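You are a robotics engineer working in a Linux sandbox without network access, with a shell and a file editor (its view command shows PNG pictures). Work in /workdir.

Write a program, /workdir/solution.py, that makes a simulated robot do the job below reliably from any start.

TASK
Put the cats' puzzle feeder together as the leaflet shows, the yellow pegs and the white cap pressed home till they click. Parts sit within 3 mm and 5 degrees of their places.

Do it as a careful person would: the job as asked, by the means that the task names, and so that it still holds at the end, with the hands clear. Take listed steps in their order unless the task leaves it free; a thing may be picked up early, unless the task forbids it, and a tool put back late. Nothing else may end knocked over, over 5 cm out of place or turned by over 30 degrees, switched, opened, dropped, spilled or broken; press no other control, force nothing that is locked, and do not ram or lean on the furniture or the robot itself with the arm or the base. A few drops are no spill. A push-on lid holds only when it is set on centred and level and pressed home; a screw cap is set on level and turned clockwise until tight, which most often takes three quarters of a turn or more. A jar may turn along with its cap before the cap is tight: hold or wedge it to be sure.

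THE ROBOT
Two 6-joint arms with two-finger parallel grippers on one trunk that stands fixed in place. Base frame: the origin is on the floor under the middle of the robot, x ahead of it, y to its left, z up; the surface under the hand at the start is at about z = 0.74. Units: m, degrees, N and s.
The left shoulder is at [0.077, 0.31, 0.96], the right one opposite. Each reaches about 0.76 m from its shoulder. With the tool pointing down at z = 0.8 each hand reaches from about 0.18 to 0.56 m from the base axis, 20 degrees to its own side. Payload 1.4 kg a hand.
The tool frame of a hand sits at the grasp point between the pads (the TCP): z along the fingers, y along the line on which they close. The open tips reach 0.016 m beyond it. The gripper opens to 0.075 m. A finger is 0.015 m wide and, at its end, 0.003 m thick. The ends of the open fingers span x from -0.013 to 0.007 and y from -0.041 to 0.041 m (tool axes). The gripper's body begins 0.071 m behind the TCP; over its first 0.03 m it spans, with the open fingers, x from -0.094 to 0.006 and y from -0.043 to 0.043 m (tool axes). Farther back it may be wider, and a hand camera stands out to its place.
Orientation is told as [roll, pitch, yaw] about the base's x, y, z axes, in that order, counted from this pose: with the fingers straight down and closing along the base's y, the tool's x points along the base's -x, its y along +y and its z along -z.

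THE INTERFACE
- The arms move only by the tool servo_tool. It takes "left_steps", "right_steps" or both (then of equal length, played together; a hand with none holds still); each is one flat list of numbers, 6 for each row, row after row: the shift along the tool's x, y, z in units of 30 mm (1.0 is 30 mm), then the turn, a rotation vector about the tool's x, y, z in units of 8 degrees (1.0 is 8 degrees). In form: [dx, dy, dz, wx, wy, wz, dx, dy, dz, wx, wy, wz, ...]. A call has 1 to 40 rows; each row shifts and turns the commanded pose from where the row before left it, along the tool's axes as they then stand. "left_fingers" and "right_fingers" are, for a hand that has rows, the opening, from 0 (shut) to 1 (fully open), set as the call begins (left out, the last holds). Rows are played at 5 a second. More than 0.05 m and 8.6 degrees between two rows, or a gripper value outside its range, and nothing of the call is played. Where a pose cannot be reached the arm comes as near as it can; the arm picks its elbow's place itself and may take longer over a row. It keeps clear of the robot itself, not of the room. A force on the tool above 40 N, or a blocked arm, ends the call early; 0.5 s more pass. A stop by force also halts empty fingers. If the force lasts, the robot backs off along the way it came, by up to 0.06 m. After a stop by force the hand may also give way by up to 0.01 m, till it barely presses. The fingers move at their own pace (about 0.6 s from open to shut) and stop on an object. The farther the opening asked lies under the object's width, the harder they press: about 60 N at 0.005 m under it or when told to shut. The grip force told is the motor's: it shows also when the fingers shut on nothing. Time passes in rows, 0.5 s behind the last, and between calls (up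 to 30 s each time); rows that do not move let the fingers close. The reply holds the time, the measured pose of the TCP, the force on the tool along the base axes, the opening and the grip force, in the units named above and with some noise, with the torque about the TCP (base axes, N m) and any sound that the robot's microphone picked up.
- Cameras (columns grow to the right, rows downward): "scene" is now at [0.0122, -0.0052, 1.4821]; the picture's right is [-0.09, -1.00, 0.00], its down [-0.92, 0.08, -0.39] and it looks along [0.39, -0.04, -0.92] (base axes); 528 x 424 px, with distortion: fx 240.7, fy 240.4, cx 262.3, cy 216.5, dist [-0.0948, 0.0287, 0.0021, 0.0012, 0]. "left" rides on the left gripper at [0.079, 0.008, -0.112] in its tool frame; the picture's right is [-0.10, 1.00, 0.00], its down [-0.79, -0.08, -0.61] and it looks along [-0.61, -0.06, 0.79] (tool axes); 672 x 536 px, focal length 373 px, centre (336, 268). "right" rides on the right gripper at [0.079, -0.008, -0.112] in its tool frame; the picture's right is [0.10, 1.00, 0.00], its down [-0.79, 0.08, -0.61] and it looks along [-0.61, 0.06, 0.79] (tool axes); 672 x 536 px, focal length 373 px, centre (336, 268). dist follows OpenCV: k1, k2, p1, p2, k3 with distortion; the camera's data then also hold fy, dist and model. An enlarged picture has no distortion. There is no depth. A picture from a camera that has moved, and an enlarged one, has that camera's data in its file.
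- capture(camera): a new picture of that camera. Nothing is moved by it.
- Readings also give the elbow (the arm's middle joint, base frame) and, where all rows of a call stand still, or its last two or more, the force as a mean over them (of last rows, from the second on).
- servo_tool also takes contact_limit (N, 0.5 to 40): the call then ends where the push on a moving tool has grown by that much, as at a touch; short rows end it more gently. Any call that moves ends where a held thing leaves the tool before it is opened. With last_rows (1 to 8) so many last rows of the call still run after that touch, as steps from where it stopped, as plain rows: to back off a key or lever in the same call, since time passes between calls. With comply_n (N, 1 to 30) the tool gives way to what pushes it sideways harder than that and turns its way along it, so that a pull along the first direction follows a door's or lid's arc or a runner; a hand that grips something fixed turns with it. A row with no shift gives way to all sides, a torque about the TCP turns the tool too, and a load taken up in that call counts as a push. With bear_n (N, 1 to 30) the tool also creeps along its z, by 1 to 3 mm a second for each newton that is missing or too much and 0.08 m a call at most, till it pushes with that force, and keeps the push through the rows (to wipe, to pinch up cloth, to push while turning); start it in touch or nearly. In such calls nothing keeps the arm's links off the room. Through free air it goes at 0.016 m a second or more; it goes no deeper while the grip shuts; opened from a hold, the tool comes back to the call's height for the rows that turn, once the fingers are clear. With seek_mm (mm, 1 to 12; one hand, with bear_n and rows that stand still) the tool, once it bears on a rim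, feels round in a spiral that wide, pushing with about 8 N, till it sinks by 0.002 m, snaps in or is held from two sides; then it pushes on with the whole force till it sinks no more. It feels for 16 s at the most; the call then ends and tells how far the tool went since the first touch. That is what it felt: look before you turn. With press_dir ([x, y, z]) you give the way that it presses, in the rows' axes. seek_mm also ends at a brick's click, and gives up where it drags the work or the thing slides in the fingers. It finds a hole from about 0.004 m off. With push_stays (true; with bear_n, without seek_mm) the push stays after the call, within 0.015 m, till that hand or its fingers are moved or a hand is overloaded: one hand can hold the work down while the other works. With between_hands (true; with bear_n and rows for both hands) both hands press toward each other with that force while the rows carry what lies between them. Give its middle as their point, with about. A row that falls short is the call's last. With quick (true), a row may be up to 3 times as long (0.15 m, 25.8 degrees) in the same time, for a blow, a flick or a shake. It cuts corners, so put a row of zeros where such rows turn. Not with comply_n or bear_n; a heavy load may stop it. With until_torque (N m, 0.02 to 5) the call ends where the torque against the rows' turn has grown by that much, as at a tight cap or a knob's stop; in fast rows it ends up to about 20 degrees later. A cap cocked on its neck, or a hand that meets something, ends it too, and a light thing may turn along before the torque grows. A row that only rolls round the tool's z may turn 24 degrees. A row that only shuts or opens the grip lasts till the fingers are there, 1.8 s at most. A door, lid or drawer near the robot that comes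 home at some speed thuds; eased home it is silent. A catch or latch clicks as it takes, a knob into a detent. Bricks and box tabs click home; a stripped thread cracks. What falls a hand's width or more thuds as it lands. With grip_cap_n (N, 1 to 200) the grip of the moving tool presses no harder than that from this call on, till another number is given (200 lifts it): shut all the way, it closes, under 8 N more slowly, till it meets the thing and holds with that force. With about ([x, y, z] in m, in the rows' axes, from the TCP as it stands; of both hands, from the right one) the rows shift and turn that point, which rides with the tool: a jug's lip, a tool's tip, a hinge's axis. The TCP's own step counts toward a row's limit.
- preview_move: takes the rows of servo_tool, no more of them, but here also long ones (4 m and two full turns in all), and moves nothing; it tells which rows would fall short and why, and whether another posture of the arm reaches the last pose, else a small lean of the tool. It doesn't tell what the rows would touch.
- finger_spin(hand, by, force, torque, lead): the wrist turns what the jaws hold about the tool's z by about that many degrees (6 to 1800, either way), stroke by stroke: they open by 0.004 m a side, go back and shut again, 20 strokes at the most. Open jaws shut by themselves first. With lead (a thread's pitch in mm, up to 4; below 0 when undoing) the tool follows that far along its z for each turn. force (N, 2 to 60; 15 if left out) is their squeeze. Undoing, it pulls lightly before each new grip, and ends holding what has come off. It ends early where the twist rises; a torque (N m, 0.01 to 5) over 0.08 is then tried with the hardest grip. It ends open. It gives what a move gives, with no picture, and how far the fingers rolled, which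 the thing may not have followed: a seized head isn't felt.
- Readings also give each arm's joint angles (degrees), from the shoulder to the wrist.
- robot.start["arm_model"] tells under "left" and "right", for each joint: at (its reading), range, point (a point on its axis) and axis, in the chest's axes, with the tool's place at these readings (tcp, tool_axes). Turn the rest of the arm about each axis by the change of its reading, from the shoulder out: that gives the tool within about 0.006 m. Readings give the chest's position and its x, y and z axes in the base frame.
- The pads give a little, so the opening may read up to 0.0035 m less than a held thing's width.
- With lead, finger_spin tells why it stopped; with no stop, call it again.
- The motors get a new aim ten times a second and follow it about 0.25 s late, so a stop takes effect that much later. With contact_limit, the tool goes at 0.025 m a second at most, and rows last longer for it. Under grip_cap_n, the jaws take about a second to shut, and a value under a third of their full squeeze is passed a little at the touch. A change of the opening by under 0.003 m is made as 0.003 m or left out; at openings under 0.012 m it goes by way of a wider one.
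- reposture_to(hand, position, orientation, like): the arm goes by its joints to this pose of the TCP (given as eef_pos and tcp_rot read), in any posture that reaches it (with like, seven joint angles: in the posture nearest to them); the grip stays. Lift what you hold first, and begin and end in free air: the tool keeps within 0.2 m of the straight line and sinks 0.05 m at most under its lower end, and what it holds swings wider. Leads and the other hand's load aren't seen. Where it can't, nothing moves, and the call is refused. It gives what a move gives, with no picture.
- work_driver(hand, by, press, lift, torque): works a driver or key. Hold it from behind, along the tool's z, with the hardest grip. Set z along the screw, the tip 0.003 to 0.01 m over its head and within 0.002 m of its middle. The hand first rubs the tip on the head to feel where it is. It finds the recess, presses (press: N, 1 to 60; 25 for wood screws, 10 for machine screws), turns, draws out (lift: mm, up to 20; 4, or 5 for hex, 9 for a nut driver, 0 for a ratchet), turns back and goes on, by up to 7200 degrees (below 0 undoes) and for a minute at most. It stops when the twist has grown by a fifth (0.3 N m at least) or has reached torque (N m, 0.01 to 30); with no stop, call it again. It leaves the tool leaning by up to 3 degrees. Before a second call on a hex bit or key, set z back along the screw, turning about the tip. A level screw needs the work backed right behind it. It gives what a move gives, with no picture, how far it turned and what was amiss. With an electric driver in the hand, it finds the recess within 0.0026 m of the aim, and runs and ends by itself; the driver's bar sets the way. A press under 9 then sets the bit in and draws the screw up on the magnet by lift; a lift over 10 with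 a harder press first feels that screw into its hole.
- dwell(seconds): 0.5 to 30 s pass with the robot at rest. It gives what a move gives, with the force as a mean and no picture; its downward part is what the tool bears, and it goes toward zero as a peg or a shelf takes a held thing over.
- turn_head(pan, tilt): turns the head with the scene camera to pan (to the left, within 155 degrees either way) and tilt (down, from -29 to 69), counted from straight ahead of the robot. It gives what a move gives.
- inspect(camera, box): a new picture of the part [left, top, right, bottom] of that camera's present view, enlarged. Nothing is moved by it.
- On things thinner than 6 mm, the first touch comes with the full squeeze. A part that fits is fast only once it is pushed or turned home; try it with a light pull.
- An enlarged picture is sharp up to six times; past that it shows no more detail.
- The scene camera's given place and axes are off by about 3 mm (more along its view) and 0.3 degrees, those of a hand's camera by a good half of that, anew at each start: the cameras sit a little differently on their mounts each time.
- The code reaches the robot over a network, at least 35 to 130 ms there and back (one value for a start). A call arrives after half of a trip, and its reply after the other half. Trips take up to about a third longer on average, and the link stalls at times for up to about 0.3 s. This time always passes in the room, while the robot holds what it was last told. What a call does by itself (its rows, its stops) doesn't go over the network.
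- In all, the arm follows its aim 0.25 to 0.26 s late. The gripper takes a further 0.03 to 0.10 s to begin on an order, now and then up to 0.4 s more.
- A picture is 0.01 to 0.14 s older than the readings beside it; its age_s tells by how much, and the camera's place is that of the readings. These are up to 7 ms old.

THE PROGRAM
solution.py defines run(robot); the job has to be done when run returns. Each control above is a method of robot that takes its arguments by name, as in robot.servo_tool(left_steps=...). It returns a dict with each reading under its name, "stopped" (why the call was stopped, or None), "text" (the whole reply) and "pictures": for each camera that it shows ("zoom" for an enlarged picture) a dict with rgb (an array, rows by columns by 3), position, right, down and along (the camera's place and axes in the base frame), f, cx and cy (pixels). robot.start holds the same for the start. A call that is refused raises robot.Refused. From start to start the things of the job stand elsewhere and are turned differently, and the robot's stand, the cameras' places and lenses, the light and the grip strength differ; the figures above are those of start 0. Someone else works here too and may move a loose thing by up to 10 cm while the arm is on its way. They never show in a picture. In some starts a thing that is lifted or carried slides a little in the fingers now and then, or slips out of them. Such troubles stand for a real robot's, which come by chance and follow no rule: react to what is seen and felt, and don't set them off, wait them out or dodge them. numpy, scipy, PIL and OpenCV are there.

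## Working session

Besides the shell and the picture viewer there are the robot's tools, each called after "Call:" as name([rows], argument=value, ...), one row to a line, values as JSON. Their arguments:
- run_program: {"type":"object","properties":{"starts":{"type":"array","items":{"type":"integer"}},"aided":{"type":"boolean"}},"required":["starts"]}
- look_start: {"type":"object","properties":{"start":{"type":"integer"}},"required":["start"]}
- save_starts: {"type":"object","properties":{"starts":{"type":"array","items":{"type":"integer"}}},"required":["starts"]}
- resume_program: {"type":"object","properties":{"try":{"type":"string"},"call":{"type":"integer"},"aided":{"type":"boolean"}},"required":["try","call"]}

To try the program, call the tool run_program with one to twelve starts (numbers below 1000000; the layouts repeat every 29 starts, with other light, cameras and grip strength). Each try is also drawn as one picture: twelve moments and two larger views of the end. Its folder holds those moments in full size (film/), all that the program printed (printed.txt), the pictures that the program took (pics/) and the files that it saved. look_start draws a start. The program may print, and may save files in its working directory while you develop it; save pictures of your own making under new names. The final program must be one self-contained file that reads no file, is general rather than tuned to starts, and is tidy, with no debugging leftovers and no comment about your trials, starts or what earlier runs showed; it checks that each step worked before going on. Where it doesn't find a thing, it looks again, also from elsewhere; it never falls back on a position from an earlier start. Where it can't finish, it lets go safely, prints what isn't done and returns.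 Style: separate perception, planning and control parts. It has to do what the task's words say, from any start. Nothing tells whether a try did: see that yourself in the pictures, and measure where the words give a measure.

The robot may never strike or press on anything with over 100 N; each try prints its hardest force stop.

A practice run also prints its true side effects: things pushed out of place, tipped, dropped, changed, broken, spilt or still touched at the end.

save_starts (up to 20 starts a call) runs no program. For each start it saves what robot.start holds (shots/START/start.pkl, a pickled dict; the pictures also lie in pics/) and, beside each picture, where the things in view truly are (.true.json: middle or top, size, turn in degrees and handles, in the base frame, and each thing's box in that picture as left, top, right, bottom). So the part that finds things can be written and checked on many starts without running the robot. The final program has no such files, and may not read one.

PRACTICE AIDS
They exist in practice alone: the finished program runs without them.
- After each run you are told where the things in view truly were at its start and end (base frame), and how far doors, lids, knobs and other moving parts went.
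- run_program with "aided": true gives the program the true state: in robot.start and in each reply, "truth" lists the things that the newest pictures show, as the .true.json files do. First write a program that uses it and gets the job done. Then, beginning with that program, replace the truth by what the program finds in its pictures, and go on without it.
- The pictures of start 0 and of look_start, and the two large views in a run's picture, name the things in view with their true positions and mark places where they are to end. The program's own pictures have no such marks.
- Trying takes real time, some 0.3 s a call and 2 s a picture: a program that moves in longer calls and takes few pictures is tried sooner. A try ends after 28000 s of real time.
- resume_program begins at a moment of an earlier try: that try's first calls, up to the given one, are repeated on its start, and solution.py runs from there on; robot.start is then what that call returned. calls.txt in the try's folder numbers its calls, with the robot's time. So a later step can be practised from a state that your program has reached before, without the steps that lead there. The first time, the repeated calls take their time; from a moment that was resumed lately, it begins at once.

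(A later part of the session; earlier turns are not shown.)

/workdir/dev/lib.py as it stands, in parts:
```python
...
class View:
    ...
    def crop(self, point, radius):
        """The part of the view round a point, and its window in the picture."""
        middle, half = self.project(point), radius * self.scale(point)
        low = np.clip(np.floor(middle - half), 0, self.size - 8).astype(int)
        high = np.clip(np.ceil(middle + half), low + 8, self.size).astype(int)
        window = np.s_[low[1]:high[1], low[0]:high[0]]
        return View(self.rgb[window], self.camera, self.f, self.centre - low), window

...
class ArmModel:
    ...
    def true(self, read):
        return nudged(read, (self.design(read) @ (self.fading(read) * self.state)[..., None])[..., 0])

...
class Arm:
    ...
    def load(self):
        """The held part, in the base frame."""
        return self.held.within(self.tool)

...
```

```bash
cd /workdir && cat src/h_control.py
```

```text
# ======================================================================================================================
# Control: the head and the arms
# ======================================================================================================================

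class Setback(Exception):
    """A step didn't work."""


class Stopped(Setback):
    """The robot ended a move early."""


class Head:
    """The scene camera."""
    TILT = 57
    FIELD = box_corners((0.19, -0.66, TABLE), (SHELVES, 0.66, TABLE + 0.06))

    def __init__(self, robot):
        self.robot, self.pan, self.tiles, self.correction = robot, None, [], np.eye(4)

    def turn_to(self, pan):
        """Turns the head, and lays out the tiles that cover the table in its picture."""
        self.robot.turn_head(pan=pan, tilt=self.TILT)
        picture = self.robot.capture(camera="scene")["pictures"]["scene"]
        lens = np.array([[picture["f"], 0, picture["cx"]], [0, picture.get("fy", picture["f"]), picture["cy"]], Z])
        pixels = cv2.projectPoints(apply(inverse(camera_pose(picture)), self.FIELD), np.zeros(3), np.zeros(3), lens,
                                   np.array(picture.get("dist", np.zeros(5))))[0][:, 0]
        size = np.array(picture["rgb"].shape[1::-1])
        low, step = np.maximum(pixels.min(0), 2), (np.minimum(pixels.max(0), size - 2) - np.maximum(pixels.min(0), 2)) / (4, 2)
        self.tiles = [np.int32([*(low + step * cell - 2), *(low + step * cell + step + 2)]).tolist()
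                      for cell in itertools.product(range(4), range(2))]
        self.pan = pan

    def overview(self, pan=0):
        if pan != self.pan:
            self.turn_to(pan)
        picture = stitch([self.robot.inspect(camera="scene", box=box)["pictures"]["zoom"] for box in self.tiles])
        camera = camera_pose(picture) @ self.correction
        wood = plan_view(View.of(picture, camera), TABLE)[25:140, 50:-50]
        return View.of(picture, camera, white_balance(wood.reshape(-1, 3)))


class Arm:
    """One arm. It is moved by the true poses of its tool, and looks through its hand's camera."""

    def __init__(self, robot, side):
        self.robot, self.side, self.model = robot, side, ArmModel(side)
        self.take_in(robot.start)
        picture = robot.start["pictures"][side]
        self.given_mount = self.mount = inverse(self.read) @ camera_pose(picture)
        self.lens, self.gains = View.of(picture, self.mount), np.ones(3)
        self.held = None  # the part in the fingers, in the tool's frame
        self.clicked = False  # whether a click was heard since the last grip

    def take_in(self, reply):
        roll, pitch, yaw = reply[self.side + "_tcp_rot"]
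        self.read = pose(rot(Z, yaw) @ rot(Y, pitch) @ rot(X, roll) @ DOWN, reply[self.side + "_eef_pos"])
        self.width = reply[self.side + "_grip_width"]

    def listen(self, reply):
        self.clicked |= "snap" in reply["text"]
        return reply

    @property
    def tool(self):
        return self.model.true(self.read)

    @property
    def eye(self):
        return (self.tool @ self.mount)[:3, 3]

    @property
    def load(self):
        """The held part, in the base frame."""
        return self.held.within(self.tool)

    def play(self, poses, width=None, **options):
        """Moves the tool by the steps between read poses."""
        steps = inverse(poses[:-1]) @ poses[1:]
        rows = np.c_[steps[:, :3, 3] / 0.03, np.degrees(rotvec_of(steps[:, :3, :3])) / 8]
        if width is not None:
            options[self.side + "_fingers"] = float(np.clip(width / OPEN, 0, 1))
        for first in range(0, len(rows), 40):
            options[self.side + "_steps"] = rows[first:first + 40].ravel().tolist()
            reply = self.listen(self.robot.servo_tool(**options))
            self.take_in(reply)
            if self.held and self.width < 0.0015:
                lost, self.held = self.held, None
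                raise Setback(f"the {lost.kind.name} slipped out")
            if reply["stopped"]:
                raise Stopped(f"the {self.side} arm was stopped: {reply['stopped']}")

    def stay(self, rows, width=None, **options):
        self.play(np.array([self.read] * (rows + 1)), width, **options)

    def go(self, goal, step=0.02, width=None):
        """Moves in a straight line; slowly, and with a pause at the end, where the arm is nearly stretched."""
        read = self.model.read(goal)
        if solve_arm(read, self.side)[0][2] > STEADY_ELBOW:
            return self.play(blend(self.read, read, step), width)
        return self.play(np.concatenate([blend(self.read, read, min(step, 0.006)), [read] * 5]), width)

    def shift(self, offset, step=0.01):
        self.go(shifted(self.tool, offset), step)

    def rise(self, height, direction=Z):
        """Draws back by that much. After a push, the first of the way only takes the load off."""
        goal = shifted(self.tool, height * direction)
        for _ in range(3):
            if (goal - self.tool)[:3, 3] @ direction > 0.01:
                self.go(goal, 0.012)

    def close_in(self, offset):
        """A step down that makes up for most of a small error aside; all of it would overshoot."""
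        self.shift(offset * (0.7, 0.7, 1), 0.007)

    def reach(self, goal, way):
        """The last of the way to a grip. The joints' friction holds the tool back, so it aims a little farther."""
        self.shift((goal - self.tool)[:3, 3] + 0.002 * way, 0.005)
        if (goal - self.tool)[:3, 3] @ way > 0.0005:
            self.shift((goal - self.tool)[:3, 3] + 0.001 * way, 0.005)

    def swing(self, goal, width=None):
        way = joint_way(self.side, self.read, self.model.read(goal))
        pause = 8 * int(solve_arm(way[-1], self.side)[0][2] < STEADY_ELBOW)
        self.play(np.concatenate([way, way[-1:].repeat(pause, 0)]), width)

    def travel(self, goal, relief, width=None):
        """Goes up as far as needed, across, and down to the goal."""
        points = hand_points(max(self.width, width or 0))[::2]
        if self.held:
            points = np.vstack([points, self.held.skin()[::5]])
        level = clear_level(self.model, self.tool, goal, relief, points)
        if level > self.tool[2, 3] + 0.004:
            self.shift((level - self.tool[2, 3]) * Z, 0.03)
        self.swing(raised(goal, max(level - goal[2, 3], 0)), width)
        if level > goal[2, 3] + 0.004:
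            self.go(goal, 0.03)

    @property
    def parking(self):
        """The pose beside the table in which the arm is out of the way and out of the head's view."""
        return self.model.true(forward(np.array([70 * SIDE[self.side], 0, 95, 75, 0, 0]), self.side))

    @property
    def standby(self):
        """The pose over the arm's end of the table in which the head can see the board."""
        point = np.array([0.3, 0.43 * SIDE[self.side], 0.93])
        return pose(facing(self.side, point, 5, 0), point)

    def grip(self, width):
        """Shuts the fingers on something of about that width; a thin wall that is curved holds them farther apart."""
        self.clicked = False
        self.stay(3, 0.0)
        if not max(width - 0.0045, 0.0015) < self.width < max(width + 0.004, 0.012):
            raise Setback(f"the {self.side} fingers shut to {self.width:.4f} m instead of {width:.4f} m")

    def let_go(self):
        self.held = None
        self.stay(2, self.width + RELEASE)

    def press(self, force, rows):
        """Bears straight down. The push builds up over some seconds, and stays."""
        self.stay(rows, bear_n=force, press_dir=(-self.tool[2, :3]).tolist())

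    def ease(self):
        """Ends a push: a stop at a touch brings the soft arm's aim back to where the tool is."""
        with suppress(Stopped):
            self.play(raised(self.read, -0.0036 * np.arange(7)), contact_limit=0.5)

    def press_till_click(self, rows, shoves):
        """Bears down, and then shoves ever harder, up to the robot's own limit of force at most."""
        with suppress(Stopped):
            self.press(30, rows)
            for _ in range(shoves):
                if not self.clicked:
                    self.play(raised(self.read, -0.0075 * np.arange(3)))
        self.ease()

    def look(self, point=None, radius=0.0):
        """A picture, enlarged round a point if one is given, and the pixels in it that the hand hides."""
        if point is None:
            picture = self.listen(self.robot.capture(camera=self.side))["pictures"][self.side]
        else:
            point = apply(inverse(self.tool), point)
            half = np.clip(radius * self.lens.scale(point), 50, 260) * np.array([1.25, 1])
            middle = np.clip(self.lens.project(point), half, self.lens.size - half)
            box = np.int32([*(middle - half), *(middle + half)]).tolist()
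            picture = self.listen(self.robot.inspect(camera=self.side, box=box))["pictures"]["zoom"]
        self.read = camera_pose(picture) @ inverse(self.given_mount)
        view = View.of(picture, self.tool @ self.mount, self.gains)
        return view, hand_mask(view, self.tool, self.width + 0.0015 * bool(self.held))

    def calibrate_camera(self):
        """Finds the camera's colour cast and its true place on the hand, by looking at the fingers over the table."""
        for y in (0.27, 0.33, 0.21):
            self.swing(pose(rot(Z, 20 * SIDE[self.side]) @ rot(Y, -5) @ DOWN, (0.22, y * SIDE[self.side], 0.93)), OPEN)
            view, _ = self.look()
            gains = white_balance(view.rgb[:200, 150:520].reshape(-1, 3))
            self.gains = self.gains * gains
            offset = find_fingers(replace(view, rgb=view.rgb * np.float32(gains), camera=self.mount), self.width)
            if offset is not None:
                self.mount = shifted(self.mount, -offset)
                return

    def find_board(self, scene, board, slack):
        """Looks at the board near where it is expected, and learns from it how far off the arm is.

        slack scales how far the board itself may be from there. Returns the board's pose.
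        """
        view, hidden = self.look()
        parts = [p for p in scene.loose if view.local(p.position)[2] > 0.05] + ([self.load] if self.held else [])
        hidden |= view.cover([piece for part in parts for piece in part.pieces()], 5)
        tool, origin = self.tool, board[:3, 3]
        spread = self.model.spread(self.read, origin) + spread_of((0.002 * slack, 0.002 * slack, 0.0004), (0.1, 0.1, 0.5 * slack))
        seen, remaining, share = spot_board(view, board, scene.seated, hidden, spread)
        surprise = twist_between(board, seen)
        if share < 0.45:
            raise Setback(f"the {self.side} hand doesn't see the board where it was")
        if surprise @ np.linalg.solve(spread, surprise) < 40:
            self.model.learn(self.read, board, seen, spread, remaining)
        return self.tool @ inverse(tool) @ seen

    def find_part(self, part, spread, loose):
        """Looks for a part near where it is expected."""
        view, hidden = self.look(part.position, part.kind.radius + 0.03)
        seen = spot_part(view, part, hidden, spread, loose)
        if seen.score < 0.5:
            raise Setback(f"the {self.side} hand doesn't see the {part.kind.name} where it was")
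        return seen

    def check_part(self, part, spread, cover=()):
        """Measures a part that has just been seen or placed; cover is what else hides it."""
        view, hidden = self.look(part.position, part.kind.radius + 0.012)
        return polish(view, part, hidden | view.cover(cover, 12), spread, (0.005, 0.003, 0.002, 0.001, 0.0006))

    def check_held(self, slack):
        """Measures how the held part sits in the fingers."""
        view, hidden = self.look(self.load.position, self.held.kind.radius + 0.012)
        self.held = spot_held(view, self.tool, self.held, hidden, slack)


# ======================================================================================================================
# Control: the steps of the job
# ======================================================================================================================

LOOKING_HEIGHT = 0.045  # from how far above its grip a hand first looks at a thing


def grasp(arm, pick, scene):
    """Grips a loose part. If it lies otherwise than planned for, returns its pose and leaves it."""
    part = pick.part
    arm.travel(raised(pick.tool, LOOKING_HEIGHT), Relief.of(scene), pick.opening)
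    seen = arm.find_part(part, spread_of((0.008, 0.008, 0.003), 6), loose=True)
    moved = np.linalg.norm(seen.position - part.position) > 0.018
    if moved or turn_apart(part.kind, seen.pose, part.pose) > 14:
        found = replace(seen, pose=pose(seen.pose[:3, :3], seen.position if moved else part.position))
        return raised(found.pose, part.skin()[:, 2].min() - found.skin()[:, 2].min())
    goal = motion_onto(part, seen) @ pick.tool
    up, aside = way_in(goal), -pick.scoop * goal[:3, 1]
    arm.go(shifted(goal, 0.024 * up + aside))
    closer = arm.check_part(seen, spread_of((0.003, 0.003, 0.002), 2))
    if closer.score < 0.35:
        raise Setback(f"the {part.kind.name} has moved")
    goal = shifted(goal, closer.position - seen.position)
    arm.close_in(goal[:3, 3] + 0.010 * up + aside - arm.tool[:3, 3])
    arm.reach(goal, -up)
    grounded = Relief(scene.supports(), []).room(pick.tool, paired(TIP_POINTS, pick.opening)) < 0
    if grounded:  # the hand has to follow its lower finger down as that closes
        arm.press(5, 4)
    arm.grip(pick.grip.width)
    arm.held = gripped(closer, arm.tool, pick.grip)
    if grounded:
        arm.ease()
    return None


def put_down(arm, move, relief):
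    arm.travel(raised(move.tool, 0.03), relief)
    arm.go(raised(move.tool, 0.002), 0.01)
    arm.press(2, 3)
    arm.ease()
    arm.let_go()
    arm.rise(0.05, way_in(arm.tool))


def take_over(taker, giver, grip):
    """Grips the part that the other hand offers."""
    offered = giver.load
    taker.go(backed(offered.pose @ grip.tool, 0.05))
    seen = taker.find_part(offered, spread_of(0.007, 3), loose=False)
    goal = motion_onto(offered, seen) @ offered.pose @ grip.tool
    taker.go(backed(goal, 0.024))
    fingers = [apply(motion_onto(offered, seen) @ giver.tool, piece) for piece in hand_pieces(giver.width)]
    closer = taker.check_part(seen, spread_of(0.003, 2), fingers)
    goal = shifted(goal, closer.position - seen.position)
    taker.go(backed(goal, 0.008), 0.008)
    taker.reach(goal, goal[:3, 2])
    held = gripped(closer, taker.tool, grip)
    taker.grip(grip.width)
    taker.held = held


def hand_over(giver, taker, move, relief):
    """Passes the held part on. Each hand comes in from its own side, and the one that ends empty leaves."""
    taking = move.taking
    waiting = backed(move.tool @ taking.tool, 0.045)
    giver.travel(shifted(move.tool, 0.07 * SIDE[giver.side] * Y), relief)
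    taker.travel(shifted(waiting, 0.06 * SIDE[taker.side] * Y), relief, taking.opening)
    giver.go(move.tool)
    giver.check_held(1)
    try:
        take_over(taker, giver, taking.grip)
    finally:
        empty = giver if taker.held else taker
        empty.let_go()
        empty.go(backed(empty.tool, 0.05), 0.015)
        empty.shift(0.08 * SIDE[empty.side] * Y, 0.03)
        empty.travel(empty.parking, relief)
    taker.check_held(1.5)


class Insertion:
    """Brings a held part to its seat: it lands it, sees whether it is over its opening, and only then presses."""
    ATTEMPTS = 8

    def __init__(self, arm, planner, seat):
        self.arm, self.planner, self.scene, self.seat, self.kind = arm, planner, planner.scene, seat, seat.kind
        self.board, self.bias = self.scene.board, np.zeros(3)

    @property
    def goal(self):
        return self.seat.within(self.board)

    @property
    def depth(self):
        """How far the part's foot is in."""
        return self.goal.entry[2] - self.arm.load.foot[2]

    def measure_part(self, slack):
        if self.seat.sunk > 0:
            self.arm.held.sunk = min(self.depth, self.seat.sunk)
        self.arm.check_held(slack)

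    def measure(self, slack):
        self.measure_part(slack)
        self.board = self.arm.find_board(self.scene, self.board, slack)
        if gap(self.board, self.scene.board)[0] > 0.02:
            raise Setback("the board has moved")

    def hover(self):
        """Brings the part high over its seat. Tells whether it still sits in the fingers as it did."""
        arm, before = self.arm, self.arm.held
        move = self.planner.seating(arm.side, arm.held, arm.width)
        if not move:
            raise Setback(f"the {self.kind.name} can't be seated as it is held")
        arm.travel(raised(move.tool, self.kind.depth + 0.048), self.planner.relief)
        self.measure(1)
        return turn_apart(self.kind, before.pose, arm.held.pose) < 10

    def land(self):
        """Comes down in one steady descent, till the part touches or is in."""
        arm = self.arm
        arm.go(shifted(motion_onto(arm.load, self.goal) @ arm.tool, (self.kind.depth + 0.017) * Z + self.bias), 0.015)
        self.measure(0.5)
        for height in (0.007, -0.002):
            arm.close_in(self.goal.entry + self.bias + height * Z - arm.load.foot)
        arm.press(4, 3 if self.kind.clicks else 5)

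    def press_home(self):
        """Tells whether the part went in. One that is to click is then never drawn out again: it would lift the board."""
        arm = self.arm
        if not self.kind.clicks:
            arm.press(8, 4 + int(self.kind.depth / 0.003))
            arm.ease()
            self.measure(0.5)
            return self.depth > min(self.kind.depth - 0.0035, 0.014)
        arm.press_till_click(rows=8, shoves=0)
        if not arm.clicked:
            self.measure_part(0.5)
            log('  depth', self.depth * 1000)  #dbg
            if self.depth < 0.0062:
                return False
            arm.press_till_click(rows=20, shoves=3)
        return True

    def settle(self):
        """Presses the landed part home if it stands over its opening; else notes by how much it missed and lifts it."""
        arm = self.arm
        self.measure(0.5)
        foot, entry = arm.load.foot, self.goal.entry
        miss = landing_miss(foot, entry, arm.eye)
        log('landed', self.kind.name, 'foot-entry', foot - entry, 'miss', miss, 'tilt', angle_between(arm.load.pose[:3, 2], self.board[:3, 2]))  #dbg
        aside = np.linalg.norm([miss[:2], (foot - entry)[:2]], axis=1)
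        if (arm.clicked or self.depth > 0.003 or aside.min() < self.kind.capture + 0.0005) and self.press_home():
            return True
        error = [miss[:2], (foot - entry)[:2]][int(self.depth > 0.003)]
        self.bias[:2] -= 0.6 * error * min(1, 0.003 / np.linalg.norm(error))
        arm.rise(0.04 + self.depth)
        return False

    def carry_out(self, landed=False):
        if landed and self.settle():
            return self.finish()
        for _ in range(self.ATTEMPTS):
            if self.hover():
                self.land()
                if self.settle():
                    return self.finish()
        raise Setback(f"the {self.kind.name} doesn't go in")

    def finish(self):
        """Lets go, and checks that the part sits in its place."""
        arm = self.arm
        arm.let_go()
        if arm.clicked:
            self.scene.seated.append(self.seat)
        arm.rise(0.045)
        if arm.clicked:
            return
        with_part = replace(self.scene, seated=self.scene.seated + [self.seat])
        self.board = arm.find_board(with_part, self.board, 1)
        seen = arm.check_part(self.goal, spread_of(0.003, 3))
        off = seen.position - self.goal.position
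        log('finish', self.kind.name, off, turn_apart(self.kind, seen.pose, self.goal.pose), seen.score)  #dbg
        if self.kind is CAP or (self.kind is PEG and off[2] > 0.001):
            raise Setback(f"the {self.kind.name} hasn't clicked")
        if seen.score < 0.4 or np.linalg.norm(off) > 0.005:
            raise Setback(f"the {self.kind.name} doesn't sit right")
        self.scene.seated.append(self.seat)


def drag_board(arm, drag, scene):
    relief = Relief.of(scene)
    arm.travel(raised(drag.tool, 0.055), relief, drag.width + RELEASE)
    board = arm.find_board(scene, scene.board, 1)
    if gap(board, scene.board)[0] > 0.02:
        raise Setback("the board has moved")
    goal = board @ inverse(scene.board) @ drag.tool
    arm.go(raised(goal, 0.02))
    for height in (0.009, 0):
        arm.close_in((raised(goal, height) - arm.tool)[:3, 3])
    arm.grip(drag.width)
    arm.play(arm.model.read(drag.motions @ arm.tool))
    arm.let_go()
    arm.rise(0.05)
    scene.board = drag.motions[-1] @ scene.board


# ======================================================================================================================
# Control: the job
# ======================================================================================================================

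class Job:
    """Looks at the table, does the next thing that is due, and looks again."""
    TRIES = 9  # for each seat
    DRAGS = 4
    PANS = (0, 15, -15)
    LOOKOUTS = [(0.3, 0.55), (0.55, 0.55), (0.68, 0.35), (0.45, 0.3), (0.28, 0.2), (0.4, 0.0), (0.62, 0.05)]

    def __init__(self, robot):
        self.robot, self.head = robot, Head(robot)
        self.arms = {side: Arm(robot, side) for side in SIDE}
        self.models = {side: arm.model for side, arm in self.arms.items()}
        self.scene, self.drags, self.failed_picks = None, 0, []

    @property
    def seated(self):
        return self.scene.seated if self.scene else []

    def prepare(self):
        """Gets the arms out of the view, and calibrates the cameras and the arms on the board."""
        for arm in self.arms.values():
            arm.calibrate_camera()
            arm.swing(arm.parking)
        for pan in self.PANS:
            view = self.head.overview(pan)
            board = find_board(view, [], view.cover([]))
            if board is not None:
                self.head.correction = level_camera(view, board)
                break
        self.look_round()
        relief = Relief.of(self.scene)
        for arm in self.arms.values():
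            for spin, tilt in ((0, 10), (-50, 5), (50, 5), (0, 35)):
                tool = vantage(arm.model, relief, apply(self.scene.board, BOARD_TOP * Z), 0.15, spin, tilt)
                if tool is not None:
                    arm.travel(tool, relief)
                    with suppress(Setback):
                        arm.find_board(self.scene, self.scene.board, 0.2)
            arm.travel(arm.parking, relief)

    def look_round(self):
        """Surveys the table; if the board or the next part isn't found, also with the head turned aside."""
        scene = None
        for pan in self.PANS:
            scene = survey(self.head.overview(pan), self.seated) or scene
            if scene and (not scene.due() or scene.parts(scene.due()[0].kind)):
                break
        if not scene:
            raise Setback("the board isn't to be seen")
        self.scene = scene

    def search(self, kind):
        """Looks for a part that the head doesn't see with the hands' cameras, from place to place."""
        relief = Relief.of(self.scene)
        for side, arm in self.arms.items():
            for x, y in self.LOOKOUTS:
                tool = vantage(arm.model, relief, np.array([x, y * SIDE[side], TABLE]), 0.17)
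                if tool is not None:
                    arm.travel(tool, relief, OPEN)
                    view, hidden = arm.look()
                    self.scene.loose += [p for p in find_loose(view, self.scene, [kind], hidden) if p.score > 0.72]
                    if self.scene.parts(kind):
                        return
            self.park(side)
        raise Setback(f"no {kind.name} is to be seen")

    def advance(self, seat):
        """Draws the board near if that is due; else takes a part to the seat, or to where that is easier from."""
        remote = remoteness(self.scene.board, self.seated)
        if self.drags < self.DRAGS and remote > 0.025:
            drag = plan_drag(self.scene, self.models)
            if drag and remoteness(drag.motions[-1] @ self.scene.board, self.seated) < remote - 0.02:
                self.drags += 1
                return drag_board(self.arms[drag.side], drag, self.scene)
        if not self.scene.parts(seat.kind):
            self.search(seat.kind)
        standing = self.scene.standing_in(seat)
        planner, arm = self.fetch(seat, standing)
        self.scene.loose.remove(planner.part)
        if planner.part is standing:
            return Insertion(arm, planner, seat).carry_out(landed=True)
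        arm.rise(0.045)
        arm.check_held(1.5)
        move = planner.onward(arm.side, arm.held, arm.width)
        if isinstance(move, Handover) and move:
            giver, arm = arm, self.arms[move.taking.side]
            hand_over(giver, arm, move, planner.relief)
            move = planner.seating(arm.side, arm.held, arm.width)
        if not move:
            raise Setback(f"there is no way on with the {seat.kind.name}")
        if isinstance(move, PutDown):
            return put_down(arm, move, planner.relief)
        return Insertion(arm, planner, seat).carry_out()

    def fetch(self, seat, standing):
        """Grips the part that stands in the seat, or else the one with the best way there. Returns planner and arm."""
        for _ in range(3):
            if standing:
                planner = Planner(self.scene, standing, seat, self.models)
                pick = planner.pick_to_press()
            else:
                planners = [Planner(self.scene, part, seat, self.models) for part in self.scene.parts(seat.kind)]
                planner, pick = choose_pick(planners, self.failed_picks)
            if not pick:
                raise Setback(f"no {seat.kind.name} can be reached")
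            self.park(other_side(pick.side))
            self.failed_picks.append(pick.tool)
            otherwise = grasp(self.arms[pick.side], pick, self.scene)
            self.failed_picks.pop()
            if otherwise is None:
                return planner, self.arms[pick.side]
            planner.part.pose = otherwise
        raise Setback(f"it isn't clear how the {seat.kind.name} lies")

    def park(self, side):
        arm = self.arms[side]
        if gap(arm.tool, arm.parking)[0] > 0.05:
            arm.travel(arm.parking, Relief.of(self.scene))

    def set_aside(self, arm, seat):
        """Sets the held part down on the table, after a look at where the board is now."""
        arm.rise(0.05)
        arm.travel(arm.standby, Relief.of(self.scene))
        view = self.head.overview(0)
        board = find_board(view, self.seated, view.cover([]))
        if board is not None:
            self.scene.board = board
        arm.check_held(1.5)
        planner = Planner(self.scene, arm.load, seat, self.models)
        move = planner.put_down(arm.side, arm.held, arm.width) or planner.put_down(arm.side, arm.held, arm.width, True)
        if move:
            put_down(arm, move, planner.relief)

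    def recover(self, seat):
        """After a setback, gets the hands clear; an empty one first, and the other sets down what it holds."""
        for arm in sorted(self.arms.values(), key=lambda a: a.held is not None):
            for _ in range(3):
                with suppress(Setback, self.robot.Refused):
                    if arm.held:
                        self.set_aside(arm, seat)
                    if not arm.held and gap(arm.tool, arm.parking)[0] > 0.05:
                        arm.let_go()
                        arm.rise(0.04, way_in(arm.tool))
                        self.park(arm.side)
            if arm.held:
                raise Setback(f"the {arm.held.kind.name} can't be set down")

    def carry_out(self):
        self.prepare()
        tries = Counter()
        while (seat := next_seat(self.scene)) and tries[seat] < self.TRIES:
            tries[seat] += 1
            try:
                self.advance(seat)
                for side in SIDE:
                    self.park(side)
            except (Setback, self.robot.Refused) as trouble:
                print("Setback:", trouble)
                self.recover(seat)
            self.look_round()


def run(robot):
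    job = Job(robot)
    try:
        job.carry_out()
    except (Setback, robot.Refused) as trouble:
        print("Stopped:", trouble)
    missing = Counter(seat.kind.name for seat in SEATS if seat not in job.seated)
    print("Not seated: " + ", ".join(f"{count} x {name}" for name, count in missing.items()) if missing else
          "The feeder is put together.")
```

```bash
cd /workdir && grep -nE "^(9[2-9]|10[5-9]|11[01]) " runs/025_start12/log.txt | cut -c1-330; sed -n 316,339p src/g_planning.py
```

```text
41:95 SURVEY real 184 cpu 28 sim 116 [431.6 -82.4] -172.15 seated 0 loose 13 trays 4
42:95 PEG [683.6 -328.0 749.0] moved [4.7 -0.1 -0.0]
43:95 TRY roll -1.1 right r0.62 tilt30 spin78 lean-12 m12 el46 w15+14 sc0
44:96     ! ['stopped in row 29 (right hand): the force on the tool passed its limit at 40 N (the readings are from after the stop); the commanded pose is now the measured on'] stopped in row 29 (right hand): the force on the tool passed its limit at 40 N (the readings are from after the stop); the commanded pose is now the meas
45:96 SETBACK the right arm was stopped: stopped in row 29 (right hand): the force on the tool passed its limit at 40 N (the readings are from after the stop); the commanded pose is now the measured one
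46:96 RESULT FAIL roll -1.1 right r0.62 tilt30 spin78 lean-12 m12 el46 w15+14 sc0 the right arm was stopped: stopped in row 29 (right hand): the force on the tool passed its limit at 40 N (the readings are from after the stop); the commanded pose is now the measured one
47:97   let go z 137.16
48:98     go r [8.1 1.7 30.6 | 0.6 -5.4 0.3] w 44.80
49:107 SURVEY real 224 cpu 36 sim 140 [431.6 -82.4] -172.15 seated 0 loose 13 trays 4
50:107 PEG [683.6 -328.0 748.9] moved [0.0 0.0 -0.0]
51:107 TRY ends -1.4 right r0.62 tilt35 spin13 lean14 m8 el37 w58+14 sc0
52:108     ! ['stopped in row 31 (right hand): the force on the tool passed its limit at 40 N (the readings are from after the stop); the commanded pose is now the measured on'] stopped in row 31 (right hand): the force on the tool passed its limit at 40 N (the readings are from after the stop); the commanded pose is now the mea
53:108 SETBACK the right arm was stopped: stopped in row 31 (right hand): the force on the tool passed its limit at 40 N (the readings are from after the stop); the commanded pose is now the measured one
54:108 RESULT FAIL ends -1.4 right r0.62 tilt35 spin13 lean14 m8 el37 w58+14 sc0 the right arm was stopped: stopped in row 31 (right hand): the force on the tool passed its limit at 40 N (the readings are from after the stop); the commanded pose is now the measured one
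55:109   let go z 106.96
56:110     ! ['stopped in row 6 (right hand): the force on the tool passed its limit at 40 N (the readings are from after the stop); the commanded pose is now the measured one'] stopped in row 6 (right hand): the force on the tool passed its limit at 40 N (the readings are from after the stop); the commanded pose is now the meas
57:110 SETBACK the right arm was stopped: stopped in row 6 (right hand): the force on the tool passed its limit at 40 N (the readings are from after the stop); the commanded pose is now the measured one
58:110 Traceback (most recent call last):
98:110 END real 241 cpu 37 sim 159
        keep = (np.abs(tools[:, 2, 1]) < 0.55) & (tools[:, 2, 2] < -0.45)
        grips, tools = grips[keep], tools[keep]
        bites = tools[:, :3, 3] + grips.bite[:, None] * tools[:, :3, 2]
        tools = turned_about(tools, bites, rot(Z, skew))
        upper = part.skin()[part.skin()[:, 2] > part.position[2]]
        keep = posture_merit(self.models[side], tools) > NO_WAY / 2
        grips, tools = grips[keep], tools[keep]
        merits = grips.merit - 3 * tools[:, 2, 1] ** 2 - abs(skew) / 25 - 6 * np.mean(self.relief.above(upper) < -0.004)
        gaps = np.array([self.finger_gap(tools, grips.width, sign) for sign in (1, -1)])
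        spare = gaps.sum(0)
        merits -= (1.4 * np.sum(ramp(gaps, 0.011, -0.005) ** 2, 0) + ramp(spare, 0.012, 0.004)) * (1 + abs(skew) / 20)
        places = gaps - np.minimum(spare / 3, 0.0035)
        places = np.minimum(places, np.maximum(0.007, 0.009 - places[::-1]))
        openings, scoops = grips.width + places.sum(0), np.minimum(places[0], 0) - np.minimum(places[1], 0)
        merits[(spare < 0.004) | (gaps.min(0) < -0.0055) | (openings > OPEN)] = NO_WAY
        centred = shifted(tools, (places[0] - places[1])[:, None] / 2 * tools[:, :3, 1])
        merits += posture_merit(self.models[side], centred, load=0.15)
        best = {}
        for k in np.argsort(-merits)[:np.sum(merits > NO_WAY / 2)]:
            if grips.family[k] in best and best[grips.family[k]].merit >= merits[k]:
                continue
            merit = merits[k] + room_merit(self.relief.body_room(centred[k], openings[k]), 0.015)
            way = inverse(part.pose) @ shifted(tools[k], np.outer([0, 0.008, 0.016, 0.03], way_in(tools[k])))
            if (merit > best.get(grips.family[k], Move()).merit + 1e-6 and merit > NO_WAY / 2
```

```bash
cd /workdir && sed -n 95,97p runs/025_start12/calls.txt | cut -c1-300; sed -n '/^58/,$p' runs/025_start12/log.txt | head -0; cat dev/dbg.py | head -90; cat src/b_robot.py
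```

```text
95 116.0 s inspect
96 130.7 s servo_tool
97 131.8 s servo_tool

# ---- development only: logging wrappers
_F=open('log.txt','w'); _N=[0]; _T0=time.time(); _CALL=[0]; _SIM=[0]
def _fmt(x):
    if isinstance(x,np.ndarray): return '['+' '.join(f'{v*1000:.1f}' for v in x.ravel())+']'
    if isinstance(x,(float,np.floating)): return f'{x:.2f}'
    return str(x)
def log(*a): _F.write(f'{_CALL[0]} '+' '.join(_fmt(x) for x in a)+'\n'); _F.flush()
def _tw(a,b):
    t=twist_between(a,b); return '['+' '.join(f'{v*1000:.1f}' for v in t[:3])+' | '+' '.join(f'{v*57.3:.1f}' for v in t[3:])+']'
def _save(tag,view,**kw):
    _N[0]+=1; name=f'L{_CALL[0]:04d}_{tag}'
    jpg=cv2.imencode('.jpg',np.uint8(np.clip(view.rgb*170,0,255)),[1,95,cv2.IMWRITE_JPEG_SAMPLING_FACTOR,cv2.IMWRITE_JPEG_SAMPLING_FACTOR_444])[1]
    def pk(v):
        if isinstance(v,Part): return ('part',v.kind.name,v.pose,v.score,v.sunk)
        if isinstance(v,np.ndarray) and v.dtype==bool: return ('mask',cv2.imencode('.png',np.uint8(v))[1])
        return v
    pickle.dump(dict(jpg=jpg,camera=view.camera,f=view.f,centre=view.centre,**{k:pk(v) for k,v in kw.items()}),open(name+'.pkl','wb'))
def _wrap(name,after):
    f=globals()[name]
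    def g(*a,**k):
        r=f(*a,**k); after(r,*a,**k); return r
    globals()[name]=g
def _a(r,view,board,seated,hidden,spread):
    _save('board',view,board=board,seated=[SEATS.index(s) for s in seated],hidden=hidden,spread=spread,seen=r[0]); log('  board',_tw(board,r[0]),'share',r[2])
_wrap('spot_board',_a)
def _a(r,view,part,hidden,spread,loose): _save('part',view,part=part,hidden=hidden,spread=spread,seen=r); log('  part',part.kind.name,r.position-part.position,'turn',turn_apart(part.kind,part.pose,r.pose),'score',r.score)
_wrap('spot_part',_a)
def _a(r,view,tool,held,hidden,slack): _save('held',view,tool=tool,held=held,hidden=hidden,slack=slack,seen=r.within(tool)); log('  held',held.kind.name,_tw(held.pose,r.pose),'score',r.score)
_wrap('spot_held',_a)
def _a(r,view,width): _save('fingers',view,width=width); log('  fingers',r)
_wrap('find_fingers',_a)
def _a(r,view,seated):
    _save('survey',view,seated=[SEATS.index(s) for s in seated],scene=r and (r.board,[(p.kind.name,p.pose) for p in r.loose],r.trays,r.walls,r.table))
    log('SURVEY',f'real {time.time()-_T0:.0f} cpu {time.process_time():.0f} sim {_SIM[0]:.0f}',*(['none'] if r is None else [r.board[:2,3],heading(r.board[:3,0]),'seated',len(r.seated),'loose',len(r.loose),'trays',len(r.trays)]))
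_wrap('survey',_a)
def _desc(side,T):
    q,m=solve_arm(T,side); return f"{side} r{reach_to(side,T[:3,3]):.2f} tilt{angle_between(T[:3,2],-Z):.0f} spin{q[5]:.0f} lean{q[4]:.0f} m{m:.0f} el{q[2]:.0f}"
def _a(r,*a):
    p=r[1]
    if p: log('PICK',p.part.kind.name,p.part.position,'t',p.part.tilt,'merit',p.merit,_desc(p.side,p.tool),p.grip.family,f'w{p.grip.width*1000:.0f}+{(p.opening-p.grip.width)*1000:.0f} scoop{p.scoop*1000:.0f}')
_wrap('choose_pick',_a)
def _a(r,*a):
    if r: log('DRAG',_desc(r.side,r.tool),r.width*1000,(r.motions[-1]@a[0].board)[:2,3],heading((r.motions[-1]@a[0].board)[:3,0]))
_wrap('plan_drag',_a)
def _method(cls,name,after):
    f=getattr(cls,name)
    def g(*a,**k):
        r=f(*a,**k); after(r,*a,**k); return r
    setattr(cls,name,g)
def _a(r,*a):
    if r: log('ONWARD',type(r).__name__,r.merit,_desc(r.side,r.tool),*([_desc(r.taking.side,r.tool@r.taking.tool)] if isinstance(r,Handover) else [r.tool[:3,3]]))
_method(Planner,'onward',_a)
def _check(s,part,spread,cover=()):
    global polish
    old=polish
    def g(view,part,hidden,spread,reaches):
        r=old(view,part,hidden,spread,reaches); _save('check',view,part=part,hidden=hidden,spread=spread,seen=r); log('  check',part.kind.name,r.position-part.position,'turn',turn_apart(part.kind,part.pose,r.pose),'score',r.score); return r
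    polish=g
    try: return _oldcheck(s,part,spread,cover)
    finally: polish=old
_oldcheck=Arm.check_part; Arm.check_part=_check
_method(Arm,'go',lambda r,s,goal,*a,**k: log('    go',s.side[0],_tw(goal,s.tool),'w',s.width*1000) if len(a) and a[0]<.0081 or gap(goal,s.tool)[0]>.012 else None)
_method(Arm,'let_go',lambda r,s: log('  let go z',s.tool[2,3]*1000-740))
_method(Arm,'grip',lambda r,s,w: log('  grip',s.width*1000))
_method(Arm,'press',lambda r,s,f,n: log('  press',f,n,s.clicked,'z',s.tool[2,3]*1000-740))
_method(Arm,'ease',lambda r,s: log('  eased z',s.tool[2,3]*1000-740))
_method(Arm,'reach',lambda r,s,g,w: log('  reached',s.side[0],_tw(g,s.tool),'along',(s.tool-g)[:3,3]@w*1000))
_method(Planner,'pick_to_press',lambda r,s: log('PICK in place',r.merit,r.side))
class _Robot:
    def __init__(s,r): s.r=r; s.start=r.start; s.Refused=r.Refused
    def __getattr__(s,n):
        def g(**k):
            r=getattr(s.r,n)(**k); _CALL[0]+=1; _SIM[0]=r.get('time',_SIM[0])
            if n=='servo_tool':
                extra=[l[:160] for l in r['text'].split('\n') if l and not l.startswith(('left_','right_','chest','head','time')) and 'joints allow' not in l and 'as much as was asked' not in l and 'stops so far' not in l]
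                if extra or (r['stopped'] and 'contact_limit' not in k): log('    !',extra,r['stopped'])
            return r
        return g
_method(Setback,'__init__',lambda r,s,*a: 'as much as was asked' in str(a) or log('SETBACK',*a))
_run=run
def run(robot):
    try: _run(_Robot(robot))
    except Exception: traceback.print_exc(file=sys.stdout); log(traceback.format_exc())
    log('END',f'real {time.time()-_T0:.0f} cpu {time.process_time():.0f} sim {_SIM[0]:.0f}')
# ======================================================================================================================
# Models: the robot
# ======================================================================================================================

SIDE = {"left": 1, "right": -1}
DOWN = np.diag([-1.0, 1.0, -1.0])  # the tool's axes with the fingers straight down
SHOULDER_OUT, UPPER_ARM, FOREARM, FOREARM_BEND, WRIST = 0.02, 0.264, 0.2522, 13.76, 0.074
WRIST_TO_TCP = np.array([0.044, 0.0, 0.1664])
JOINT_RANGE = np.array([[-110, 110], [-88, 118], [2, 175], [-88, 88], [-88, 88], [-118, 118]], float)
STRAIGHT_ELBOW = FOREARM_BEND + 8  # the elbow is kept this far from its stretched position
STEADY_ELBOW = 38  # when it is straighter than this, the arm swings for a while after a move
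OPEN = 0.075
TIP = 0.0155  # how far the fingertips reach beyond the TCP

# Slices through a finger: z, the span in x, and the inner and outer face's distance from the pad's plane.
FINGER = np.array([[15.5, -4, 4, 0, 2], [13.8, -5.4, 7, 0, 2.5], [-12.5, -25, 7, 0, 7.2], [-33, -49, 7, 2.5, 15.6],
                   [-45, -63, 7, 2, 20], [-52, -95, 7, 2, 24], [-70, -96, 7, 2, 24]]) / 1000


def shoulder(side):
    return np.array([0.06, 0.3 * SIDE[side], 0.96])


def arm_frames(q, side):
    """A point on each joint's axis, the axes, and the tool's pose.

    The angles are: the arm's heading, three pitches, the wrist's sideways lean and the hand's spin.
    """
    yaw, lift, elbow, pitch, lean, spin = np.moveaxis(q, -1, 0)
    base = rot(Z, yaw)
    pitched = base @ rot(Y, lift + elbow + pitch - 180)
    leaned = pitched @ rot(X, lean)
    tool = leaned @ rot(Z, spin) @ DOWN
    links = [base[..., 0] * 0 + shoulder(side), base[..., 0] * SHOULDER_OUT, (base @ rot(Y, lift))[..., 2] * UPPER_ARM,
             (base @ rot(Y, lift + elbow - FOREARM_BEND))[..., 2] * FOREARM, -pitched[..., 2] * WRIST, base[..., 0] * 0]
    points = np.cumsum(np.stack(links, -2), -2)
    axes = np.stack([base[..., 2], base[..., 1], base[..., 1], base[..., 1], pitched[..., 0], leaned[..., 2]], -2)
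    return points, axes, pose(tool, points[..., 5, :] + tool @ WRIST_TO_TCP)


def forward(q, side):
    return arm_frames(q, side)[2]


def solve_arm(poses, side):
    """The joint angles for one or many tool poses, and how many degrees they stay inside their ranges."""
    poses = np.asarray(poses)
    axes = poses[..., :3, :3]
    centre = poses[..., :3, 3] - axes @ WRIST_TO_TCP - shoulder(side)
    yaw = np.arctan2(centre[..., 1], centre[..., 0])
    m = axes @ DOWN
    along = np.cos(yaw)[..., None] * m[..., 0, :] + np.sin(yaw)[..., None] * m[..., 1, :]
    across = -np.sin(yaw)[..., None] * m[..., 0, :] + np.cos(yaw)[..., None] * m[..., 1, :]
    lean = np.arcsin(np.clip(-across[..., 2], -1, 1))
    pitch = np.arctan2(along[..., 2], m[..., 2, 2])
    spin = np.arctan2(across[..., 0], across[..., 1])
    out = np.hypot(centre[..., 0], centre[..., 1]) - SHOULDER_OUT + WRIST * np.sin(pitch)
    up = centre[..., 2] + WRIST * np.cos(pitch)
    cosine = (out ** 2 + up ** 2 - UPPER_ARM ** 2 - FOREARM ** 2) / (2 * UPPER_ARM * FOREARM)
    bend = np.arccos(np.clip(cosine, -1, 1))
    lift = np.arctan2(out, up) - np.arctan2(FOREARM * np.sin(bend), UPPER_ARM + FOREARM * np.cos(bend))
    elbow = bend + np.radians(FOREARM_BEND)
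    q = np.degrees(np.stack([yaw, lift, elbow, pitch + np.pi - lift - elbow, lean, spin], -1))
    margin = np.minimum(q - JOINT_RANGE[:, 0], JOINT_RANGE[:, 1] - q).min(-1)
    return q, np.minimum(margin, (q[..., 2] - STRAIGHT_ELBOW) / 2 - 100 * np.maximum(cosine - 1, 0))


def box_corners(low, high):
    return np.array(list(itertools.product(*zip(low, high))), float)


def block(low, high):
    """A box between two corners that are given in millimetres."""
    return box_corners(low, high) / 1000


def finger_pieces(sign, offset, slices=FINGER):
    """A finger as convex pieces (corner points in the tool's frame), with its pad that far from the middle."""
    cuts = [box_corners((x0, sign * (offset + y0), z), (x1, sign * (offset + y1), z)) for z, x0, x1, y0, y1 in slices]
    return [np.vstack(pair) for pair in zip(cuts[:-1], cuts[1:])]


PALM = block((-95, -43, -100), (8, 43, -61))
WRIST_AND_CAMERA = [block((-85, -40, -260), (0, 40, -100)), block((70, -24, -142), (102, 24, -104)),
                    block((0, -15, -150), (70, 15, -115))]


def hand_pieces(width):
    return finger_pieces(1, width / 2) + finger_pieces(-1, width / 2) + [PALM]
```

View /workdir/runs/025_start12/film.png

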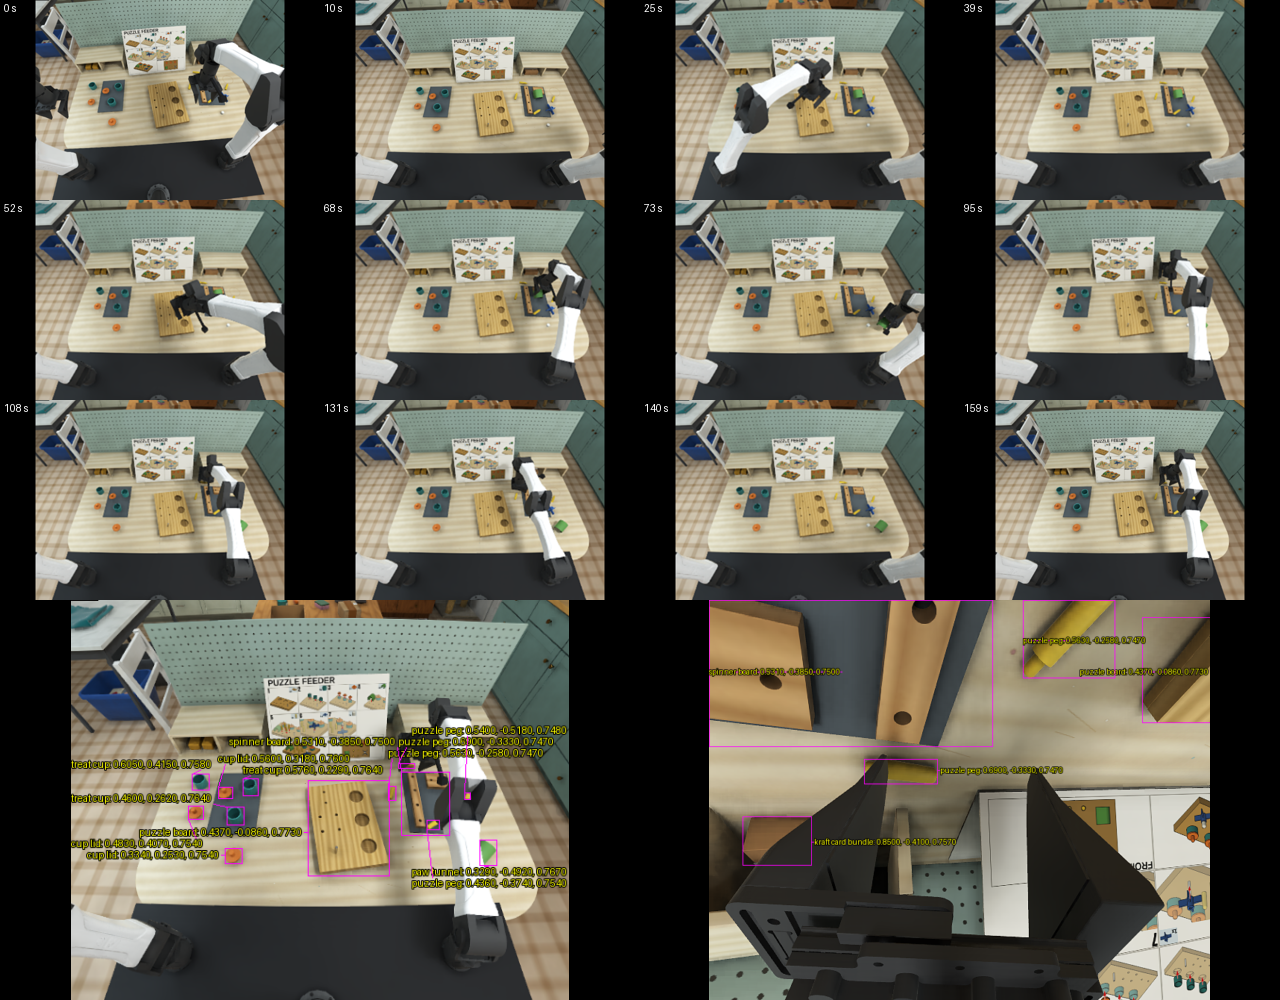

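```bash
cd /workdir && python3 -c "
from PIL import Image
a=[Image.open(f'runs/025_start12/film/{n}.png') for n in ('07_95s','09_131s','11_159s')]
print(a[0].size)
W,H=a[0].size
m=Image.new('RGB',(1500,600))
for i,x in enumerate(a): m.paste(x.crop((int(W*.5),int(H*.12),int(W*.9),int(H*.72))).resize((500,600),Image.LANCZOS),(500*i,0))
m.save('v/m.png')
"; grep -n -E "SHELVES|walls" src/*.py | head -20; python3 - <<'E'
import json,glob
for s in (12,0,4,9):
    f=sorted(glob.glob(f'/workdir/shots/{s}/pics/*scene*.true.json'))
    d=json.load(open(f[0]))
    items=d if isinstance(d,list) else d.get('things',d)
    for t in items:
        n=t.get('name')
        if not any(k in n for k in ('peg','cup','tunnel','cap')): print(s,{k:v for k,v in t.items() if k not in('box',)})
E
```

```text
(640, 400)
src/e_finding.py:6:SHELVES = 0.78  # nothing beyond this x is within reach
src/e_finding.py:41:def find_walls(view):
src/e_finding.py:47:    shelves = box_corners((SHELVES, -1, TABLE), (1.2, 1, TABLE + 0.13))
src/e_finding.py:356:    walls: list
src/e_finding.py:369:        beyond = (ground[..., 0] > SHELVES + 0.01) | (np.abs(ground[..., 1]) > WORK_HIGH[1])
src/e_finding.py:372:        return beyond | view.cover(self.feeder() + self.walls[1:], 0.002 * view.f / (view.eye[2] - TABLE))
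src/e_finding.py:428:    found += [part for part in find_parts(view, kinds, ignored, scene.supports()) if part.position[0] < SHELVES - 0.015]
src/e_finding.py:437:    scene = Scene(board, seated, [], find_trays(view), find_walls(view), find_table(view))
src/g_planning.py:49:        return cls(scene.supports() + scene.walls, [apply(scene.board, AXLE_POINTS)] + [p.skin() for p in parts])
src/g_planning.py:517:    """Where the board can be pinched: by the axle, or by the walls round empty wells.
src/g_planning.py:552:    ground = Relief(scene.trays + scene.walls, beside_board)
src/h_control.py:16:    FIELD = box_corners((0.19, -0.66, TABLE), (SHELVES, 0.66, TABLE + 0.06))
12 {'name': 'puzzle board', 'centre': [0.437, -0.086, 0.773], 'size': [0.3, 0.2, 0.066], 'yaw': -172.0, 'tilt': 0, 'foot_top_z': [0.74, 0.806]}
12 {'name': 'paddle spinner', 'centre': [0.454, -0.469, 0.76], 'size': [0.076, 0.076, 0.029], 'yaw': 108.0, 'tilt': 9, 'foot_top_z': [0.738, 0.782]}
12 {'name': 'spinner board', 'centre': [0.531, -0.385, 0.75], 'size': [0.17, 0.25, 0.02], 'yaw': -93.0, 'tilt': 0, 'foot_top_z': [0.74, 0.76]}
0 {'name': 'puzzle board', 'centre': [0.49, -0.049, 0.773], 'size': [0.3, 0.2, 0.066], 'yaw': -135.0, 'tilt': 0, 'foot_top_z': [0.74, 0.806]}
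0 {'name': 'paddle spinner', 'centre': [0.48, -0.457, 0.76], 'size': [0.076, 0.076, 0.029], 'yaw': -135.0, 'tilt': 0, 'foot_top_z': [0.746, 0.775]}
0 {'name': 'spinner board', 'centre': [0.53, -0.385, 0.75], 'size': [0.17, 0.25, 0.02], 'yaw': -90.0, 'tilt': 0, 'foot_top_z': [0.74, 0.76]}
4 {'name': 'puzzle board', 'centre': [0.508, 0.083, 0.773], 'size': [0.3, 0.2, 0.066], 'yaw': -52.0, 'tilt': 0, 'foot_top_z': [0.74, 0.806]}
4 {'name': 'paddle spinner', 'centre': [0.515, -0.32, 0.76], 'size': [0.076, 0.076, 0.029], 'yaw': -45.0, 'tilt': 0, 'foot_top_z': [0.746, 0.775]}
4 {'name': 'spinner board', 'centre': [0.53, -0.285, 0.75], 'size': [0.17, 0.25, 0.02], 'yaw': -90.0, 'tilt': 0, 'foot_top_z': [0.74, 0.76]}
9 {'name': 'puzzle board', 'centre': [0.435, -0.048, 0.773], 'size': [0.3, 0.2, 0.066], 'yaw': 99.0, 'tilt': 0, 'foot_top_z': [0.74, 0.806]}
9 {'name': 'paddle spinner', 'centre': [0.521, -0.468, 0.76], 'size': [0.076, 0.076, 0.029], 'yaw': 169.0, 'tilt': 0, 'foot_top_z': [0.746, 0.775]}
9 {'name': 'spinner board', 'centre': [0.53, -0.385, 0.75], 'size': [0.17, 0.25, 0.02], 'yaw': -90.0, 'tilt': 0, 'foot_top_z': [0.74, 0.76]}
```

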